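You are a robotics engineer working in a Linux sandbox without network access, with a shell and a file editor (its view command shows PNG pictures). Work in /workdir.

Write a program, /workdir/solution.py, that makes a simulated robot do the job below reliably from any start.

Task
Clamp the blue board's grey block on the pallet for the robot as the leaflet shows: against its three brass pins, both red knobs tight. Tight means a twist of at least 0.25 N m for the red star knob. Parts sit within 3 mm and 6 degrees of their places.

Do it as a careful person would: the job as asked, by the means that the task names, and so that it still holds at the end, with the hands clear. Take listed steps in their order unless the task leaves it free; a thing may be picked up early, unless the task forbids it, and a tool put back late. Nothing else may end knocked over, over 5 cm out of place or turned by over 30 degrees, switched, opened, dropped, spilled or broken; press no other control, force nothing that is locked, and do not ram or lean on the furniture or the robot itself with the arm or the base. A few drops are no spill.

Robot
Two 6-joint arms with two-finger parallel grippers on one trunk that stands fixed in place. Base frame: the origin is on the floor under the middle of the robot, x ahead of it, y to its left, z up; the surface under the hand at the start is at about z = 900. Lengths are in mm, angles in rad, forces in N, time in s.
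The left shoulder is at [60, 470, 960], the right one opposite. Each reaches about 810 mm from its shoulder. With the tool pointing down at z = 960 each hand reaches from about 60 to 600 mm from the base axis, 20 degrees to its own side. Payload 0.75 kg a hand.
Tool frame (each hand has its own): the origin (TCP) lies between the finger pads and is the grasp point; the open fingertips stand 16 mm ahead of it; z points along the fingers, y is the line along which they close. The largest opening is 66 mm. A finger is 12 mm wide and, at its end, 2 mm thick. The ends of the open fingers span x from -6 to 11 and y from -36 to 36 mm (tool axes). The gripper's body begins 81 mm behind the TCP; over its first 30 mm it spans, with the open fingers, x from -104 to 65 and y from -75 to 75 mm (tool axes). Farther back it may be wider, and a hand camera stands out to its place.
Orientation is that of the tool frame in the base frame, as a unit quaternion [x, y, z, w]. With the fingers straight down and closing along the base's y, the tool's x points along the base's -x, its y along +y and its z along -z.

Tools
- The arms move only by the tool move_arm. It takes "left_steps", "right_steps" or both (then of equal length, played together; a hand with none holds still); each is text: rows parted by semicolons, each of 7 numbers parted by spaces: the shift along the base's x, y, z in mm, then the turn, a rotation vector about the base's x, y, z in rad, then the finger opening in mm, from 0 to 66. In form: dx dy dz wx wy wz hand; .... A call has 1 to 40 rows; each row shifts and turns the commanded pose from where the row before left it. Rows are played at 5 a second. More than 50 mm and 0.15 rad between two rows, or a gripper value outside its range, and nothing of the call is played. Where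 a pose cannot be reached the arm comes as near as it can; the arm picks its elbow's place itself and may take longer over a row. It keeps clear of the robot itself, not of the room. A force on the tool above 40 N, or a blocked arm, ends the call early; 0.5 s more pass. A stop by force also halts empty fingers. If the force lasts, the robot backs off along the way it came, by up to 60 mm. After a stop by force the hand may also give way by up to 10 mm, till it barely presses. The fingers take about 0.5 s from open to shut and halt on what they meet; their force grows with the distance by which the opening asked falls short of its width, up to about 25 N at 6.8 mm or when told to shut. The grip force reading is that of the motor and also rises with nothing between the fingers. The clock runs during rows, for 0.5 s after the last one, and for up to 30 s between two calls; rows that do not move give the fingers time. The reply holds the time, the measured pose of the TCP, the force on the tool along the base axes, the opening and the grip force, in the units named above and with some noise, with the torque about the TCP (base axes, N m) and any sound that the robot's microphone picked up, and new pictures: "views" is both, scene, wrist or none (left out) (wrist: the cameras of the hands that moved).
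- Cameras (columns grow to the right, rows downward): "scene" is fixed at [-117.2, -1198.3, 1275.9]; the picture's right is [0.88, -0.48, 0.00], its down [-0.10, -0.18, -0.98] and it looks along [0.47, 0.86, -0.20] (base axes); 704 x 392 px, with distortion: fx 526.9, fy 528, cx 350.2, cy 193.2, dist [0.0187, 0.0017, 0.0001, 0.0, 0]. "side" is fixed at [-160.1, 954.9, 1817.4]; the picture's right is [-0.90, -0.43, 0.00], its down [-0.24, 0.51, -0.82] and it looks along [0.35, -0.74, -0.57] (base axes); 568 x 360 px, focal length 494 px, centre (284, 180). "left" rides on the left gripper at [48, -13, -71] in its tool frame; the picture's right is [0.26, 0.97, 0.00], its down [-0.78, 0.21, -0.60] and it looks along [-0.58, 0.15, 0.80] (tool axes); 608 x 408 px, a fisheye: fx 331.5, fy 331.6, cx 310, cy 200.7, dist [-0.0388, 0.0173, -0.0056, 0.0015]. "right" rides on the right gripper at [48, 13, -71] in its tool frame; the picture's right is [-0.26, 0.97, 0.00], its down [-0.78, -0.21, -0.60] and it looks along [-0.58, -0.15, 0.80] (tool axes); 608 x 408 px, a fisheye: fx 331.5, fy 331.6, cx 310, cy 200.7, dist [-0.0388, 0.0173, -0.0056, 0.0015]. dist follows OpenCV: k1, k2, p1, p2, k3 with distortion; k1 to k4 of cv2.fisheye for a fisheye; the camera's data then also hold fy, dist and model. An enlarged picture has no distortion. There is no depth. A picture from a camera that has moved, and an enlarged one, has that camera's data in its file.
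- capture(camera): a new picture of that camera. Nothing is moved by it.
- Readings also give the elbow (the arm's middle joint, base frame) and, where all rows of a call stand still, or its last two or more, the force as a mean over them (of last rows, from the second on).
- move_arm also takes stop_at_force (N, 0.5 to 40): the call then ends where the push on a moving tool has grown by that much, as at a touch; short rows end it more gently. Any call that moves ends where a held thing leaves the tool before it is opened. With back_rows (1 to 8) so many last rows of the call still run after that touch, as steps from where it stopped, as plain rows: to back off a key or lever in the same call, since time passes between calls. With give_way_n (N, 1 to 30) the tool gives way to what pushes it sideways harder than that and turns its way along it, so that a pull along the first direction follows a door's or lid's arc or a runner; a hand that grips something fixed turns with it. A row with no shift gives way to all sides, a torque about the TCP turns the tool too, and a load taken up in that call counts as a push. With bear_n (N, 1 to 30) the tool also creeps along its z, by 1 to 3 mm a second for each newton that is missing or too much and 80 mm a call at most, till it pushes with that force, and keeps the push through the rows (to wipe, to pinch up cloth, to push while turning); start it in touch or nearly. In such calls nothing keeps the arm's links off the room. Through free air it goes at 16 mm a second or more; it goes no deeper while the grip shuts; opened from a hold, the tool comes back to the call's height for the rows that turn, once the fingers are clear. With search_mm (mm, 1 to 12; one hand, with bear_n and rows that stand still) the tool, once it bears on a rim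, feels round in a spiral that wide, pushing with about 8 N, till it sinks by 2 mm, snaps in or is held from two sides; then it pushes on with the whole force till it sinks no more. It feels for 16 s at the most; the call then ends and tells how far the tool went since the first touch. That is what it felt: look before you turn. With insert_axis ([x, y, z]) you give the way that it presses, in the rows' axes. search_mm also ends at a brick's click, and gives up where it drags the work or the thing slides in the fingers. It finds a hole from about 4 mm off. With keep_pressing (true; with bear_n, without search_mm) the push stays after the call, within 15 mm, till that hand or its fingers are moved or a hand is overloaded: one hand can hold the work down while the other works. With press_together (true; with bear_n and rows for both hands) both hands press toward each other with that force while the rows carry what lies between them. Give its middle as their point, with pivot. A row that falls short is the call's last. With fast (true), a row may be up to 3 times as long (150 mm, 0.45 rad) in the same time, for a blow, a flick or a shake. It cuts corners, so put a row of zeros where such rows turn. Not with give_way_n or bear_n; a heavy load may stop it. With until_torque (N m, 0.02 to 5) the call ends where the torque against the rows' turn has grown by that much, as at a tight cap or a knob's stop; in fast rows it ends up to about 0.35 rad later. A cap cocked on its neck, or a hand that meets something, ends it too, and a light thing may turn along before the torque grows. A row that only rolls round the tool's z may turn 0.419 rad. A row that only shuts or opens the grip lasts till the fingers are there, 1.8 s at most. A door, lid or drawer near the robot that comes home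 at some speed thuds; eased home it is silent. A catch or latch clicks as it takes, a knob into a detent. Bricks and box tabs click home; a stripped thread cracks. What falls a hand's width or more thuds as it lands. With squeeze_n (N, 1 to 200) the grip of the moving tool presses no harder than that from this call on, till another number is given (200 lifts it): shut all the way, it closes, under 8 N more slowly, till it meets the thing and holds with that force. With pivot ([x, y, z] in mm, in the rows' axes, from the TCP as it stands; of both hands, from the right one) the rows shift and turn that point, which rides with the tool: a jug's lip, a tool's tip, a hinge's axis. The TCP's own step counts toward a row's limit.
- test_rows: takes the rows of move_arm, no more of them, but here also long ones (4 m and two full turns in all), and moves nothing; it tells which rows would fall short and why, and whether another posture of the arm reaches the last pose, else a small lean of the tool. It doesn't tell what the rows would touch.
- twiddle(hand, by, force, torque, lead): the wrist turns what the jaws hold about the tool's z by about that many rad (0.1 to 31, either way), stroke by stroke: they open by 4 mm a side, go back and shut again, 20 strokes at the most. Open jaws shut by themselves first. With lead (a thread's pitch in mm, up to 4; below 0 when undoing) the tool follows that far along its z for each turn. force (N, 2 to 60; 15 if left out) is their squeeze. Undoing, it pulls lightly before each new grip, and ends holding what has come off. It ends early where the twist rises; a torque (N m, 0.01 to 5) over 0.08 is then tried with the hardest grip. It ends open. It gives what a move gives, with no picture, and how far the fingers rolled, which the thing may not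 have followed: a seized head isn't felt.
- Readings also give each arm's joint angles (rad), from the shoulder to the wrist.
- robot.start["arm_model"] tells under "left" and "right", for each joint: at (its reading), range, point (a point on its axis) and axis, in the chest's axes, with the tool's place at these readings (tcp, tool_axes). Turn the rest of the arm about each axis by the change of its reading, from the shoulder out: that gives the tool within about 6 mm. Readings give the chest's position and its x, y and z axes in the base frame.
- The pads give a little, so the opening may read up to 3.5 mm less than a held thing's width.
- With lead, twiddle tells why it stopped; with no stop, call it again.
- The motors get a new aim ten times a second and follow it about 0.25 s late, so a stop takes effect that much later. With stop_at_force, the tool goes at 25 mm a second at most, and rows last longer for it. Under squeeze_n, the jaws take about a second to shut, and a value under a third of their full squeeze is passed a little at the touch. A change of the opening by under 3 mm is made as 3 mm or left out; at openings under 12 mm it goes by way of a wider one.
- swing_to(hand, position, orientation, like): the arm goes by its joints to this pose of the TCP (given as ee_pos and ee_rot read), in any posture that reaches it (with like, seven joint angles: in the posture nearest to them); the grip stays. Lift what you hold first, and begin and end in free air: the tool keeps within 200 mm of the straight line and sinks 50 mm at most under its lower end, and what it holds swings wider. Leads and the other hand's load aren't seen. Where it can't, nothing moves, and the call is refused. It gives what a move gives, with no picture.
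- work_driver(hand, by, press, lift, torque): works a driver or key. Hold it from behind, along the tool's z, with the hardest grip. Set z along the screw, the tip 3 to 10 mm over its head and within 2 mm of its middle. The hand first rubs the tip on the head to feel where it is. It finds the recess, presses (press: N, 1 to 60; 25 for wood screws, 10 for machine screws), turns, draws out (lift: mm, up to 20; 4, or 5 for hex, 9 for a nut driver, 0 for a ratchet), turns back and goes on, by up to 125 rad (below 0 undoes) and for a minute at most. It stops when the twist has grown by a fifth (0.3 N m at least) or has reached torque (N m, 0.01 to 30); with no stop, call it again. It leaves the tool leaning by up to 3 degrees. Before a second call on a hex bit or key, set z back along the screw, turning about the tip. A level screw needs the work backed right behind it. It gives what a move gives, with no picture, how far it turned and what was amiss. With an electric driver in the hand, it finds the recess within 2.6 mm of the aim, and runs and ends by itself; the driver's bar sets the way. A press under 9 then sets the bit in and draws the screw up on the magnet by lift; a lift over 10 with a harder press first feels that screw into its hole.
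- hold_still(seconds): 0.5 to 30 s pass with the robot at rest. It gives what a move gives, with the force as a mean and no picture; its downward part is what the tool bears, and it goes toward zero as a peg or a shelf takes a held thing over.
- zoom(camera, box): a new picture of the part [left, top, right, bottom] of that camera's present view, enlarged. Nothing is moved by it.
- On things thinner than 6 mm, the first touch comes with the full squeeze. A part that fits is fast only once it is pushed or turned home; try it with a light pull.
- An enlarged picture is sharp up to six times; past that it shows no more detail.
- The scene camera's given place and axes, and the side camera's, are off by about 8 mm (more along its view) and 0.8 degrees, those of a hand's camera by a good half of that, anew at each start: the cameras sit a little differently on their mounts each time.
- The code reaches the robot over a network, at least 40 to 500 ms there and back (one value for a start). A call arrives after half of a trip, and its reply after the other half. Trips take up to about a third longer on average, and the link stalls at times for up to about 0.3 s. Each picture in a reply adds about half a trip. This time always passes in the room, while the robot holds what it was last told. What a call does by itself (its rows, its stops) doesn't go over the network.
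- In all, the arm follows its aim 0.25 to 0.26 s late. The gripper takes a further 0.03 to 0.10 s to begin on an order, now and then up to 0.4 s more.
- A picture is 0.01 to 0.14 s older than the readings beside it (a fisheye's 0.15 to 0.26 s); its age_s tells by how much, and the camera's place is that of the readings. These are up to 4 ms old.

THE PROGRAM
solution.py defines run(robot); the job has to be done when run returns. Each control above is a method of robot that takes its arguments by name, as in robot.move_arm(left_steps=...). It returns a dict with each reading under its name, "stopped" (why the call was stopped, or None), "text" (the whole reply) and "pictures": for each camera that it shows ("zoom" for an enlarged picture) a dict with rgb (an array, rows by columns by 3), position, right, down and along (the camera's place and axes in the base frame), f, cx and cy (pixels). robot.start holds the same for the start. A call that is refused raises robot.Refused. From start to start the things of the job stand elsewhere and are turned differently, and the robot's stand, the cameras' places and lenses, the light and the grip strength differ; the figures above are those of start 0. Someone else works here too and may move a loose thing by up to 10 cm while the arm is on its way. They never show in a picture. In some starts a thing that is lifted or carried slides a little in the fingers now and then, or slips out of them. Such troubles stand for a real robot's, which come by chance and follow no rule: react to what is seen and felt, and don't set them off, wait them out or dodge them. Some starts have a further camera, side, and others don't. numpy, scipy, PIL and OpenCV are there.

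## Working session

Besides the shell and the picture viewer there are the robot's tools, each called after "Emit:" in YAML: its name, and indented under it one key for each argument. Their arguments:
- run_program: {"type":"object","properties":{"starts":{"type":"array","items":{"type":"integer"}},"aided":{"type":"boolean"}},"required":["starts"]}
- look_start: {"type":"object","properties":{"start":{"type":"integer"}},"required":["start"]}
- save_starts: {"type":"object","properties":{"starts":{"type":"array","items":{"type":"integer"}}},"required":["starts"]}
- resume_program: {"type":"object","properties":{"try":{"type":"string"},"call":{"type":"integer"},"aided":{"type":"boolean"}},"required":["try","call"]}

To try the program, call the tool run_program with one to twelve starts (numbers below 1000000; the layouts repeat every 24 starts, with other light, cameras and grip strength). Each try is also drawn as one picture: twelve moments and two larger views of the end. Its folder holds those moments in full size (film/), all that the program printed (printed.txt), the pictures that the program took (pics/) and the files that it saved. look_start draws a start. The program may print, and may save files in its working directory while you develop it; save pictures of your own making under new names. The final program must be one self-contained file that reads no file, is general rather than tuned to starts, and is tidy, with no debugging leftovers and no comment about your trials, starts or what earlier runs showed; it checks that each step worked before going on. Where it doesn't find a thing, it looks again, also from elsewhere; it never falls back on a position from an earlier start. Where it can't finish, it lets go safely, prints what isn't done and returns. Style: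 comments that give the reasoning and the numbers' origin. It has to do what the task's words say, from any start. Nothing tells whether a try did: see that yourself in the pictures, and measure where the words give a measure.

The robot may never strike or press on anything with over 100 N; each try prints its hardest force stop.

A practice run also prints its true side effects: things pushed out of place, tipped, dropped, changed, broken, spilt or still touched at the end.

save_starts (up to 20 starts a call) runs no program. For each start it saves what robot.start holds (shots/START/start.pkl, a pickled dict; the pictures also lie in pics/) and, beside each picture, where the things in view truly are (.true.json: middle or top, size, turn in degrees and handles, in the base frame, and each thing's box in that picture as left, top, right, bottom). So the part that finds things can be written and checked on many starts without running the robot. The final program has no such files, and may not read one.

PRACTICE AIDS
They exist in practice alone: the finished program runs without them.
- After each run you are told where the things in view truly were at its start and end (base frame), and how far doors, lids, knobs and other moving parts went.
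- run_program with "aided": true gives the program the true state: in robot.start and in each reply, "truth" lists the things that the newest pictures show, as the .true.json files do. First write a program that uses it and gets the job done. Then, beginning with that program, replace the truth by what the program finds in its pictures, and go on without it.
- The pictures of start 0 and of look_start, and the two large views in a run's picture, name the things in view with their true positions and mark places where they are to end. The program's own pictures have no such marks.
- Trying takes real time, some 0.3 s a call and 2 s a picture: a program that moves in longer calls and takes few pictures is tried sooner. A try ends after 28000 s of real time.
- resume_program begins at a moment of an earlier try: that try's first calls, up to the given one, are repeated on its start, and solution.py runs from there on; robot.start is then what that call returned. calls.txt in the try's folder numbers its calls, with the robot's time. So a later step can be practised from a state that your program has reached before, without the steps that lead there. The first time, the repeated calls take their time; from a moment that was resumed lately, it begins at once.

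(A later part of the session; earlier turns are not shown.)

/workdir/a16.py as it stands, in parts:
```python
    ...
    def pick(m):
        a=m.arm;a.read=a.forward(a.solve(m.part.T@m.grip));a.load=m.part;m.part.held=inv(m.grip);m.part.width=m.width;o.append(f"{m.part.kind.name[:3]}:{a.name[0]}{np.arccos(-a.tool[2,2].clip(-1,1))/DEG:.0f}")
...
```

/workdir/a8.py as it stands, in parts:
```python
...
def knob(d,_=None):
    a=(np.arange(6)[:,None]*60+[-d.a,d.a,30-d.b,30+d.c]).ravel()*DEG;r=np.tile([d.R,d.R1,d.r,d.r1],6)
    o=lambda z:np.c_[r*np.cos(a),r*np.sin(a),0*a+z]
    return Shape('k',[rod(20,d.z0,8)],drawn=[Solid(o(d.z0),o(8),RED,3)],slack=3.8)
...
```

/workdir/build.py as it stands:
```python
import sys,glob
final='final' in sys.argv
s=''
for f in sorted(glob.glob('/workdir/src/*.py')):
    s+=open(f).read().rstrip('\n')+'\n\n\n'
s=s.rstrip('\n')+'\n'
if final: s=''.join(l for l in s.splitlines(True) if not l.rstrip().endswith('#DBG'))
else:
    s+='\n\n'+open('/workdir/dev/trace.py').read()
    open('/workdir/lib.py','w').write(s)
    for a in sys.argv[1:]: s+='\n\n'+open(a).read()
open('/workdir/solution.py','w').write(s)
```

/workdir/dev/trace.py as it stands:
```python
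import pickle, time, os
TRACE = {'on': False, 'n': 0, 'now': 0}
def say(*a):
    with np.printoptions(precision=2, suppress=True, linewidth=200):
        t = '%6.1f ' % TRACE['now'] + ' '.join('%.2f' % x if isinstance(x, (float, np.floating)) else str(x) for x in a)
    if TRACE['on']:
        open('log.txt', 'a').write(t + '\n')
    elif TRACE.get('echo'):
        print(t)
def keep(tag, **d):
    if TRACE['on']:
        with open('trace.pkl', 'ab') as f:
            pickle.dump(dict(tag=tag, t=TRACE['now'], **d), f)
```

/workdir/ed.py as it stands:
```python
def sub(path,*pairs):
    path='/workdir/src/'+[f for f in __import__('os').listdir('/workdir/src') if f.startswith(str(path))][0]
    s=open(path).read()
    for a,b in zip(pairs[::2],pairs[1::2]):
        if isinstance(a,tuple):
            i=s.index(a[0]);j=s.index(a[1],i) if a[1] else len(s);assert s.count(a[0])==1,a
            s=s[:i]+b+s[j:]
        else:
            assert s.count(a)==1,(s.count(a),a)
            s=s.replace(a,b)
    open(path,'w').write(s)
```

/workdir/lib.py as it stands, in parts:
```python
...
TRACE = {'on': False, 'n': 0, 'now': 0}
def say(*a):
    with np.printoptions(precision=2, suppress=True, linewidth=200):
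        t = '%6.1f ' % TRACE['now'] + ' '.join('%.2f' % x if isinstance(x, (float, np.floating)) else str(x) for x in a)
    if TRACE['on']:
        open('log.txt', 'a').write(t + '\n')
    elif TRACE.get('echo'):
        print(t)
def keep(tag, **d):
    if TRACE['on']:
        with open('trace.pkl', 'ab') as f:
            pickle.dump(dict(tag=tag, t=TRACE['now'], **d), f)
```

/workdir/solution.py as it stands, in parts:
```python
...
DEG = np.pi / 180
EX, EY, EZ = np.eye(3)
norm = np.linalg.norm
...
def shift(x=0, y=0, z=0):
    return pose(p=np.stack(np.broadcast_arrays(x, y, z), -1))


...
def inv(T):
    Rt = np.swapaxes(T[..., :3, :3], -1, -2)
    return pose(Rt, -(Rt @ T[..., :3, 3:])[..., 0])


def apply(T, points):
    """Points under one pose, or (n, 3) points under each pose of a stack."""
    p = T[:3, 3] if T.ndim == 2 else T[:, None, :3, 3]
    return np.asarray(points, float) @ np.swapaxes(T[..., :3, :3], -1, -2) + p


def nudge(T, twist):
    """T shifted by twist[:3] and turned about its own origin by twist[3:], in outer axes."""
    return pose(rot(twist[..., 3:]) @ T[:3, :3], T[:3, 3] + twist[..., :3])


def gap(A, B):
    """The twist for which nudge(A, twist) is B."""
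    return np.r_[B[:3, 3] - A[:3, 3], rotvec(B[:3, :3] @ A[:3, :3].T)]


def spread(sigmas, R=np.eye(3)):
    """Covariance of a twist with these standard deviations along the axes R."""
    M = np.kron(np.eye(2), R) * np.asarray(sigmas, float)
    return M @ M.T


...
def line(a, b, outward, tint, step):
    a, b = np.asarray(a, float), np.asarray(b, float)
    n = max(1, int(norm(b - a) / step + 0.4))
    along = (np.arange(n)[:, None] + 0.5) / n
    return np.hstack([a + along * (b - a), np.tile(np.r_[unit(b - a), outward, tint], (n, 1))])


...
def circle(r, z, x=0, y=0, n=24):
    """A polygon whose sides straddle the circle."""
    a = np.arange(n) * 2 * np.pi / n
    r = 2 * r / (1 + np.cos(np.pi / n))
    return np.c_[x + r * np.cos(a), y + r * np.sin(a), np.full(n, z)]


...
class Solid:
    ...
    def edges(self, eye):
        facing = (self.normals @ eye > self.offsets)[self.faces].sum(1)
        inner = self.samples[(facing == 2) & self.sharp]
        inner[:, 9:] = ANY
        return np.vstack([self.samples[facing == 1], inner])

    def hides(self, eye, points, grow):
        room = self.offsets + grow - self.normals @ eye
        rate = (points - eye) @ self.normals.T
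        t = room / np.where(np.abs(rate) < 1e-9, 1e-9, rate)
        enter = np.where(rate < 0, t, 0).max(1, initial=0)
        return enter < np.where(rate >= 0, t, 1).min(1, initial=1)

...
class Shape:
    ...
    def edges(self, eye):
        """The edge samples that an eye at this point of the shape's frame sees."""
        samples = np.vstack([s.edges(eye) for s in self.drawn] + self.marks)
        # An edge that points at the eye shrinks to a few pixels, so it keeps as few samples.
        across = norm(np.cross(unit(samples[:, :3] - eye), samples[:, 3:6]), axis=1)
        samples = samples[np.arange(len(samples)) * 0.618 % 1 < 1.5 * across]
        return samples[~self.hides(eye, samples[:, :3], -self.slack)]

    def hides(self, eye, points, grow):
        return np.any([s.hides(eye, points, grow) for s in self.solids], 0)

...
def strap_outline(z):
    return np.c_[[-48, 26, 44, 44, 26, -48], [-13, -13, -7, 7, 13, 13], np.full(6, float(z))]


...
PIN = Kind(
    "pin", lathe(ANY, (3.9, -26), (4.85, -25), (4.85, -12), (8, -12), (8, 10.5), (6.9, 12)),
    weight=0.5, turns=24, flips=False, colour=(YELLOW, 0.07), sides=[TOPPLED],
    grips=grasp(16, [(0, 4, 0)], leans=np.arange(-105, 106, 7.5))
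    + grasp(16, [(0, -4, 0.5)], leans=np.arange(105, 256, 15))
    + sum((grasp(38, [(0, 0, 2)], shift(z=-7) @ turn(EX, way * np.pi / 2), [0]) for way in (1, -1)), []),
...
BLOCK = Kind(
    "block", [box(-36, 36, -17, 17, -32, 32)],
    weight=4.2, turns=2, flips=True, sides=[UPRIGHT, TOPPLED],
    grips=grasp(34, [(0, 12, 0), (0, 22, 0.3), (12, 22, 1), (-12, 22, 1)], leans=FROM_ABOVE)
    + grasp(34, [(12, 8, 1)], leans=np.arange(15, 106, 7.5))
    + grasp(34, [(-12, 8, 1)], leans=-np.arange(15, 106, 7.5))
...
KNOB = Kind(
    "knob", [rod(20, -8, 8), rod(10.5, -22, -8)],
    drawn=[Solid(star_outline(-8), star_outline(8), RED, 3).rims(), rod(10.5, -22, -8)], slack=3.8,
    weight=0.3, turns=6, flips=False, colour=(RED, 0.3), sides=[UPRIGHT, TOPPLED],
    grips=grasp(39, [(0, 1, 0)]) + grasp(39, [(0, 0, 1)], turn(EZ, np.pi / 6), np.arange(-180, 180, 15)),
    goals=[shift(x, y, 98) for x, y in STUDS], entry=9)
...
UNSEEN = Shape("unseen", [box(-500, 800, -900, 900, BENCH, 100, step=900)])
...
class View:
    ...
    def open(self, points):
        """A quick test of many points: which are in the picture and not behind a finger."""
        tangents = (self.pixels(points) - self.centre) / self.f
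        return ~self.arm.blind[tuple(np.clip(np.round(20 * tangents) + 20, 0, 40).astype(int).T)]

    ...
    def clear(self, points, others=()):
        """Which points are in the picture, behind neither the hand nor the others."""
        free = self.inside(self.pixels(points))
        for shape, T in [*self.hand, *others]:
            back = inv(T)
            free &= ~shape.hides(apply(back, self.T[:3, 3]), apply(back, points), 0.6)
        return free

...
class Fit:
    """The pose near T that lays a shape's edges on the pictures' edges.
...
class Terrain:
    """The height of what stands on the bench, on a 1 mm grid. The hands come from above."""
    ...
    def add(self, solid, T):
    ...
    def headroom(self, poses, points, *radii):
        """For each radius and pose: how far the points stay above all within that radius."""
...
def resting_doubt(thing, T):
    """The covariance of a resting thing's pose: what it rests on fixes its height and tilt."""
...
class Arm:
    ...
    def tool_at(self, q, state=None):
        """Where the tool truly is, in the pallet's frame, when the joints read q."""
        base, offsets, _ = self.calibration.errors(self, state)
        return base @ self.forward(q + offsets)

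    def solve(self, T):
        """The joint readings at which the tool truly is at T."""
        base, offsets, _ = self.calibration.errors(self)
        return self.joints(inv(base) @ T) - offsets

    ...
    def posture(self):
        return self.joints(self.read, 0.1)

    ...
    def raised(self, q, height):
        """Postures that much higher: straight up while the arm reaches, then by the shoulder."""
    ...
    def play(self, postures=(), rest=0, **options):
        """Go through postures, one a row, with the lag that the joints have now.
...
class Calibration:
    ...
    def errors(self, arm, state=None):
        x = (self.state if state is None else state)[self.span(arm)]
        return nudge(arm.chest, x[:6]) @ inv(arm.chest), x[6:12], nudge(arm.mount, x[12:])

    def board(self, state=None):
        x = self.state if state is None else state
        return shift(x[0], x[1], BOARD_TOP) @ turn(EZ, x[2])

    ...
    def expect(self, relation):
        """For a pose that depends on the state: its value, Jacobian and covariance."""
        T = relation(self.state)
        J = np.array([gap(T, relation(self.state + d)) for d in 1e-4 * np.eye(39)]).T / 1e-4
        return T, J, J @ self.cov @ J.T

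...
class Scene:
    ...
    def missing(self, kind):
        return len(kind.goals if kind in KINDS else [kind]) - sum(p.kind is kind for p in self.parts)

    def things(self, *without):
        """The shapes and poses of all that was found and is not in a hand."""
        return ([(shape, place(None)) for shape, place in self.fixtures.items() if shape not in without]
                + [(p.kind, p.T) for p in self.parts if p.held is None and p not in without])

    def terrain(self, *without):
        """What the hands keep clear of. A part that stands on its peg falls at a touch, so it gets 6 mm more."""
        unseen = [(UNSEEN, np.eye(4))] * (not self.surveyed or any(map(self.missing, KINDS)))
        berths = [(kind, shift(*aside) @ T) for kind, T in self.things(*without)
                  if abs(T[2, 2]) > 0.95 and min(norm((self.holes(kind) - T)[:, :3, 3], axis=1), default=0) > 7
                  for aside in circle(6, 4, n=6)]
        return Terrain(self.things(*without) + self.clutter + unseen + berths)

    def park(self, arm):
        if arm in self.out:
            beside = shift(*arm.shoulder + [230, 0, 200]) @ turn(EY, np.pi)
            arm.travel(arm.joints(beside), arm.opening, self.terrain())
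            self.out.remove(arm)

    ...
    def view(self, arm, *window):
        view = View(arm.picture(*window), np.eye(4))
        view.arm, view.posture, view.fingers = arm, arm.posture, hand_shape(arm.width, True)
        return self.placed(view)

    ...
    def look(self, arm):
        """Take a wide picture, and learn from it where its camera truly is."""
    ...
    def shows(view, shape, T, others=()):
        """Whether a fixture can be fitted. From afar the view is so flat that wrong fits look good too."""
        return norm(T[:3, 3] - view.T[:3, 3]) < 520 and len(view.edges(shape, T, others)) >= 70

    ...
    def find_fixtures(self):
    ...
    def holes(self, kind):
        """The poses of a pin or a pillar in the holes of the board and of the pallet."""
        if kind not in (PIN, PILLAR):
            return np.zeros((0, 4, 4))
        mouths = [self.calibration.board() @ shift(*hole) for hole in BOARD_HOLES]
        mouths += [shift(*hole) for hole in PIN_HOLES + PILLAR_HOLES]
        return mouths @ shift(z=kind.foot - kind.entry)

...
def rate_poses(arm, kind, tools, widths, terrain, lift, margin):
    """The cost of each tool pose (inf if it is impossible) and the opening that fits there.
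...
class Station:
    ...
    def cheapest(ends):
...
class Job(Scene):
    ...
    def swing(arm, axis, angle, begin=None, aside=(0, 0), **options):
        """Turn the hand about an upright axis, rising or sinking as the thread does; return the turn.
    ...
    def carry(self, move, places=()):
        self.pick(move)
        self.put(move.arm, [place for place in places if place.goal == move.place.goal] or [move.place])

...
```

```bash
cd /workdir && cat > p2.py <<'EOF'
from ed import sub
sub(10,'from collections import namedtuple','''"""Clamp the board's grey block on the pallet, in the leaflet's order: three brass pins, the block
against them, two heel pillars, two straps, and two red knobs screwed tight.

The arms' readings are off by millimetres and degrees, while the holes leave about 1 mm of play. So
the hand cameras lay models of the pallet and the board on the edges in their pictures, and a filter
learns from that where the hands truly are. The parts are found in the same way, however they lie.
For each part a planner picks the arm and the grip, with a rest on the way where one grip will not
do. Every step is checked by sight or feel; what has slipped or been moved is found and fetched anew.
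"""
from collections import namedtuple''',
'''def rot(vector):
''','''def rot(vector):
    """The matrix of a rotation vector."""
''',
'''def turn(axis, angle):
''','''def turn(axis, angle):
    """The pose that turns about an axis; a stack of them for several angles."""
''')
sub(20,'''def line(a, b, outward, tint, step):
''','''def line(a, b, outward, tint, step):
    """Edge samples from a to b, about step mm apart."""
''',
'''    def edges(self, eye):
        facing''','''    def edges(self, eye):
        """The outline and the sharp edges on the side toward the eye."""
        facing''',
'''    def hides(self, eye, points, grow):
        room''','''    def hides(self, eye, points, grow):
        """Which points the solid, grown by that many mm, hides from the eye."""
        room''')
sub(25,'''def strap_outline(z):
''','''def strap_outline(z):
    """From the stud's hole, the heel is 48 long and the tapered nose 44."""
''',
'''def star_outline(z):
''','''def star_outline(z):
    """Six lobes of radius 20, with notches between them down to 16.6."""
''',
'''UPRIGHT, TOPPLED, FROM_ABOVE =''','''# A grip costs more the farther it is from a part's centre of mass or from its flat faces.
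UPRIGHT, TOPPLED, FROM_ABOVE =''')
sub(30,'''    def edges(self, shape, T, others=()):
''','''    def edges(self, shape, T, others=()):
        """The edge samples of a shape at T that this view shows."""
''',
'''    of edge samples in sight (seen) and the share of them that found an edge (support).
''','''    of edge samples in sight (seen) and the share of them that found an edge (support).
    Each round looks for edges within its reach, in pixels; 1.2 is what blur and grain leave.
''')
sub(35,'''    def add(self, solid, T):
''','''    def add(self, solid, T):
        """Over each cell, the faces that look up bound the solid from above, the others from below."""
''')
sub(37,
('''        self.distances = np.array([''','''        self.distances[:, [0, -1]]'''),
'''        sorted_edges = [edges * (np.cos(2 * (heading - k * np.pi / 12)) > 0.75) for k in range(12)]
        self.distances = np.array([cv2.distanceTransform(~mask, cv2.DIST_L2, 3) for mask in sorted_edges])
''',
'''the best first."""''','''the best first.

    All resting poses are scored roughly; the best are polished, and count of these are fitted.
    """''',
('''        weights = np.array([view.open(middles)''','''        return weights * (weights'''),
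'''        """Each view's weight: 1 up to 250 mm, none beyond 500, where a pin is a few pixels wide."""
        ranges = np.array([norm(middles - view.T[:3, 3], axis=1) for view in views])
        weights = [view.open(middles) for view in views] * np.minimum(250 / ranges, 1) ** 2
''',
'''    cov = spread([1, 1, 1, tip, tip, 0.001 if thing.round else 0.04], T[:3, :3] if thing.round else np.eye(3))
''','''    spin, axes = (0.001, T[:3, :3]) if thing.round else (0.04, np.eye(3))
    cov = spread([1, 1, 1, tip, tip, spin], axes)
''')
sub(40,
'''        Out of reach, the elbow stays bent: a straight one may snap through, and then no move brings it back.
''','''        Out of reach, the elbow stays bent: a straight one may snap through, and no move brings it back.
''',
('''    @property
    def foot(self):''','''    @property
    def push'''),'',
'''    def posture(self):
''','''    def posture(self):
        """The joint angles, from the pose reading, which has more digits than their own."""
''',
'''        here = self.tool @ frame
        return np.array([gap(here, T @ frame) for T in self.tool_at(self.posture + 1e-4 * np.eye(6))]) / 1e-4
''','''        here, moved = self.tool @ frame, self.tool_at(self.posture + 1e-4 * np.eye(6)) @ frame
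        return np.array([gap(here, T) for T in moved]) / 1e-4
''',
'''"""Aim the joints at these angles, one set a row, and rest for some rows; tell whether all were played."""''',
'''"""Aim the joints at these angles, one set a row, then rest some rows; tell whether all were played."""''',
'''"""The robot does not tell its aim, but in free air its joints lag by about LAG: average over that."""''',
'''"""The robot does not tell its aim, but in free air its joints lag by LAG on average."""''',
'''            lack = self.SAG - terrain.headroom(self.tool_at(self.raised(path, heights)), points, self.STRAY)[0]
''','''            tools = self.tool_at(self.raised(path, heights))
            lack = self.SAG - terrain.headroom(tools, points, self.STRAY)[0]
''',
'''steering it to the line above T."""''','''steering it to the line above T.

        The gain is under 1, since a joint that comes unstuck overshoots. Returns the twist from T.
        """''',
'''            if self.push > free + 10:
''','''            if self.push > free + 10:  # more than friction can change by
''',
'''    def errors(self, arm, state=None):
''','''    def errors(self, arm, state=None):
        """An arm's base frame in the pallet's, its joint offsets, and its camera in the tool frame."""
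''',
'expected, J, own = self.expect(relation)','_, J, _ = self.expect(relation)')
sub(50,
'''class Part:
''','''class Part:
    """A thing that has been found: its kind, its pose and its state in the job."""

''',
('''        """What the hands keep clear of. A part''','''        return Terrain(self.things(*without) + self.clutter'''),
'''        """What the hands keep clear of. A part balanced on its peg falls at a touch: it gets 6 mm more."""
        def balanced(kind, T):
            return abs(T[2, 2]) > 0.95 and min(norm((self.holes(kind) - T)[:, :3, 3], axis=1), default=0) > 7

        unseen = [(UNSEEN, np.eye(4))] * (not self.surveyed or any(map(self.missing, KINDS)))
        berths = [(kind, shift(*aside) @ T) for kind, T in self.things(*without) if balanced(kind, T)
                  for aside in circle(6, 4, n=6)]
''',
'''    def park(self, arm):
''','''    def park(self, arm):
        """Take the hand high up before its own shoulder, where it is clear of the work and the other arm."""
''',
'''        a, b, c, d = self.random.random((4, 4000))
''','''        # Random cameras that look at one of the points, from up to 1 rad off the vertical.
        a, b, c, d = self.random.random((4, 4000))
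''',
'''        good = fit.seen >= least''','''        # A wide search finds chance fits more easily, the more so on few edges.
        good = fit.seen >= least''',
'''        Returns points on those that did not fit, which are worth a better look.
''','''        The stripe is 250 by 14 and the board 300 by 190, but either may be partly hidden.
        Returns points on those that did not fit, which are worth a better look.
''',
'''    def find_fixtures(self):
''','''    def find_fixtures(self):
        """Look over the bench within the arms' reach, from above all that may stand on it."""
''',
'''"""A grid of points over the fixtures and a border round them. The bench ends just before the board."""''',
'''"""A grid over the fixtures and a border round them. The bench ends just before the board."""''',
'''            if fit.merit < 0.28:
''','''            if fit.merit < 0.28:  # no better than chance
''',
'''                fit = Fit(part.kind, part.T, resting_doubt(part.kind, part.T), [view], self.things(part), (6, 4, 3))
''','''                doubt = resting_doubt(part.kind, part.T)
                fit = Fit(part.kind, part.T, doubt, [view], self.things(part), (6, 4, 3))
''',
'''            """True fits come to 0.45 and more; chance ones to under 0.3, if seen in two views."""
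            return fit.merit > 0.38 and fit.seen > 1.2 * len(kind.edges(apply(inv(fit.T), views[-1].T[:3, 3])))
''','''            """About half of a thing's edges show; chance matches under a third, if there are two views."""
            one_view = len(kind.edges(apply(inv(fit.T), views[-1].T[:3, 3])))
            return fit.merit > 0.38 and fit.seen > 1.2 * one_view
''',
'''            seats = [T @ shift(z=z) @ turn(EZ, np.arange(0, 60, 15) * DEG) for T in seats for z in (1, 4, 7)]
''','''            seats = [T @ shift(z=z) @ KNOB_SPINS for T in seats for z in (1, 4, 7)]
''',
'''"""Search those spots, with further views of them and of what is doubtful while a part is missing."""''',
'''"""Search those spots; while a part is missing, add views of them and of what is doubtful."""''',
'''            if kind in self.last_seen:
''','''            if kind in self.last_seen:  # the task says that a thing may be moved by 100 mm
''')
sub(25,'''KINDS = [PIN''','''KNOB_SPINS = turn(EZ, np.arange(0, 60, 15) * DEG)  # a knob fits its stud at any turn
KINDS = [PIN''')
sub(60,
('''    rated = np.array([rate_poses(arm, kind, each''','''    jumps = np.ptp'''),
'''    lift = place.entry + 8
    rated = np.array([rate_poses(arm, kind, each, widths, terrain, lift, margin) for each in tools])
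    # The wrist's roll ends at half a turn either way; its angle jumps where a turn would cross that end.
''',
'''        grips, widths = (kind.twins[:, None] @ kind.grips).reshape(-1, 4, 4), np.tile(kind.widths, len(kind.twins))
''','''        grips = (kind.twins[:, None] @ kind.grips).reshape(-1, 4, 4)
        widths = np.tile(kind.widths, len(kind.twins))
''',
'''    grips = part.kind.twins @ inv(part.held)
''','''    grips = part.kind.twins @ inv(part.held)
    widths = np.full(len(grips), part.width)
''',
'grips, np.full(len(grips), part.width), terrain, 0)','grips, widths, terrain, 0)',
'''        for spare, cost in ((12, 0), (6, 0.8)):
''','''        # The fingers open by 6 mm a side, or by 3 where something stands near.
        for spare, cost in ((12, 0), (6, 0.8)):
''',
'''    def cheapest(ends):
''','''    def cheapest(ends):
        """The first move on the shortest path over the stations; a leg keeps one arm and one grip."""
''')
sub(70,
'''    def pick(self, move):
''','''    def pick(self, move):
        """Grip a part and lift it clear of its hole."""
''',
'''        arm.load, part.held, part.width = part, nudge(inv(move.grip), aside * [1, 0, 1, 0, 1, 0]), move.width
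''','''        part.held = nudge(inv(move.grip), aside * [1, 0, 1, 0, 1, 0])
        arm.load, part.width = part, move.width
''',
'''            if -3.5 < height < max(3.5, kind.round * entry / 2) and norm(gap(seat, arm.tool @ foot)[:2]) < 5:
''','''            down = -3.5 < height < max(3.5, kind.round * entry / 2)
            if down and norm(gap(seat, arm.tool @ foot)[:2]) < 5:
''',
'''            over = arm.tool_at(arm.raised(arm.solve(T @ inv(part.held)), 36 if kind is BLOCK else place.entry + 20))
''','''            height = 36 if kind is BLOCK else place.entry + 20  # the block passes over the pins, 24 high
            over = arm.tool_at(arm.raised(arm.solve(T @ inv(part.held)), height))
''',
'''                self.swing(arm, axis, start - yaw, shift(*knob.T[:3, 3]) @ turn(EZ, yaw) @ grip, pace=35, rest=2)
''','''                around = shift(*knob.T[:3, 3]) @ turn(EZ, yaw) @ grip
                self.swing(arm, axis, start - yaw, around, pace=35, rest=2)
''',
'''            # The hand's true arc is a mm or two off the planned one. If that makes the pallet creep, lean against it.
''','''            # The hand's true arc is a mm or two off the planned one; if the pallet creeps, steer against it.
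''',
'''            # A block that does not touch its pins is set anew, unless that has failed a few times.
            aside = 7.5 if part.kind is not BLOCK else 1.7 if leeway == 1 and self.failures < 4 else 2.5 * leeway
            limits = np.array([aside, aside, 2.5 * leeway])
''','''            limits = np.array([7.5, 7.5, 2.5 * leeway])
            if part.kind is BLOCK:  # It has no hole. Unless it touches its pins, it is set anew a few times.
                limits[:2] = 1.7 if leeway == 1 and self.failures < 4 else limits[2]
''',
'''    def carry(self, move, places=()):
''','''    def carry(self, move, places):
        """Make a move. Of the places, any with the same goal as its own will do."""
''',
'''        spins = turn(EZ, np.arange(0, 60 if kind is KNOB else 1, 15) * DEG)
''','''        spins = KNOB_SPINS if kind is KNOB else [UPRIGHT]
''',
('''            # Share out the goals as cheaply''','''                if np.isfinite(move.cost):'''),
'''            # Share out the goals as cheaply as may be; easy parts go first and so make room for the rest.
            shares = [[offer[n] for n, offer in enumerate(order)] for order in permutations(offers)]
            costs = np.minimum([[move.cost for move in share] for share in shares], 1000)
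            for move in shares[np.argmin(costs @ 0.9 ** np.arange(len(offers)))]:
''',
'''def run(robot):
''','''def run(robot):
    """Do the job, going on after each setback from what is then seen, and end with the hands clear."""
''')
EOF
python3 p2.py && python3 build.py final && awk 'length>110' solution.py; cat > dev/e9.py <<'EOF'
main=run
def run(robot):
    TRACE['on']=True;keep('start',start=robot.start)
    known=set(robot.start)|{'truth'}
    class Spy:
        start=robot.start
        def __getattr__(s,k): return getattr(robot,k)
        def move_arm(s,**k):
            r=robot.move_arm(**k)
            odd={k:v for k,v in r.items() if k not in known and 'mean' not in k}
            if odd: say('ODD',str(odd)[:200])
            return r
        def zoom(s,**k):
            r=robot.zoom(**k)
            if r.get('truth'): keep('truth',things=[t for t in r['truth'] if any(n in t['name'] for n in('pin','block','pillar','strap','knob','pallet','board'))])
            return r
    main(Spy())
EOF
python3 build.py dev/e9.py;export OMP_NUM_THREADS=1 OPENBLAS_NUM_THREADS=1 && (python3 a16.py 0 > o1.txt 2>&1 & python3 a16.py 1 > o2.txt 2>&1; wait); cat o1.txt o2.txt | tail -8; df -h /workdir | tail -1
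```

```text
        """Aim the joints at these angles, one set a row, then rest some rows; tell whether all were played."""
0 knob1 knob1 strap1 strap1 block1 handle0 pin2 pin1 pin1 pillar1 pillar1 pin:r52/52 pin:r22/22 pin:r38/38 blo:r0/0 blo:l45/45M11.5 pil:l45/45 pil:r15/75 str:r0/0 str:l22/23 str:r30/30 kno:r52/52 [l45 150] kno:r30/30 [r45 125] 40 48
1 knob1 knob1 strap1 strap1 block1 handle0 tin0 pin0 pin1 pin1 pillar1 pillar1 pin:r29/30 pin:l30/30 pin:r52/52 pin:l45/45 blo:r14/15 blo:l15/15 pil:l15/15 pil:r38/52 str:r1/0 str:l0/0 str:r53/52 kno:r7/8 kno:l7/8 [l0 320] kno:r45/45 [l38 125] 28 60
/dev/vda        252G   13G   69G  16% /
```

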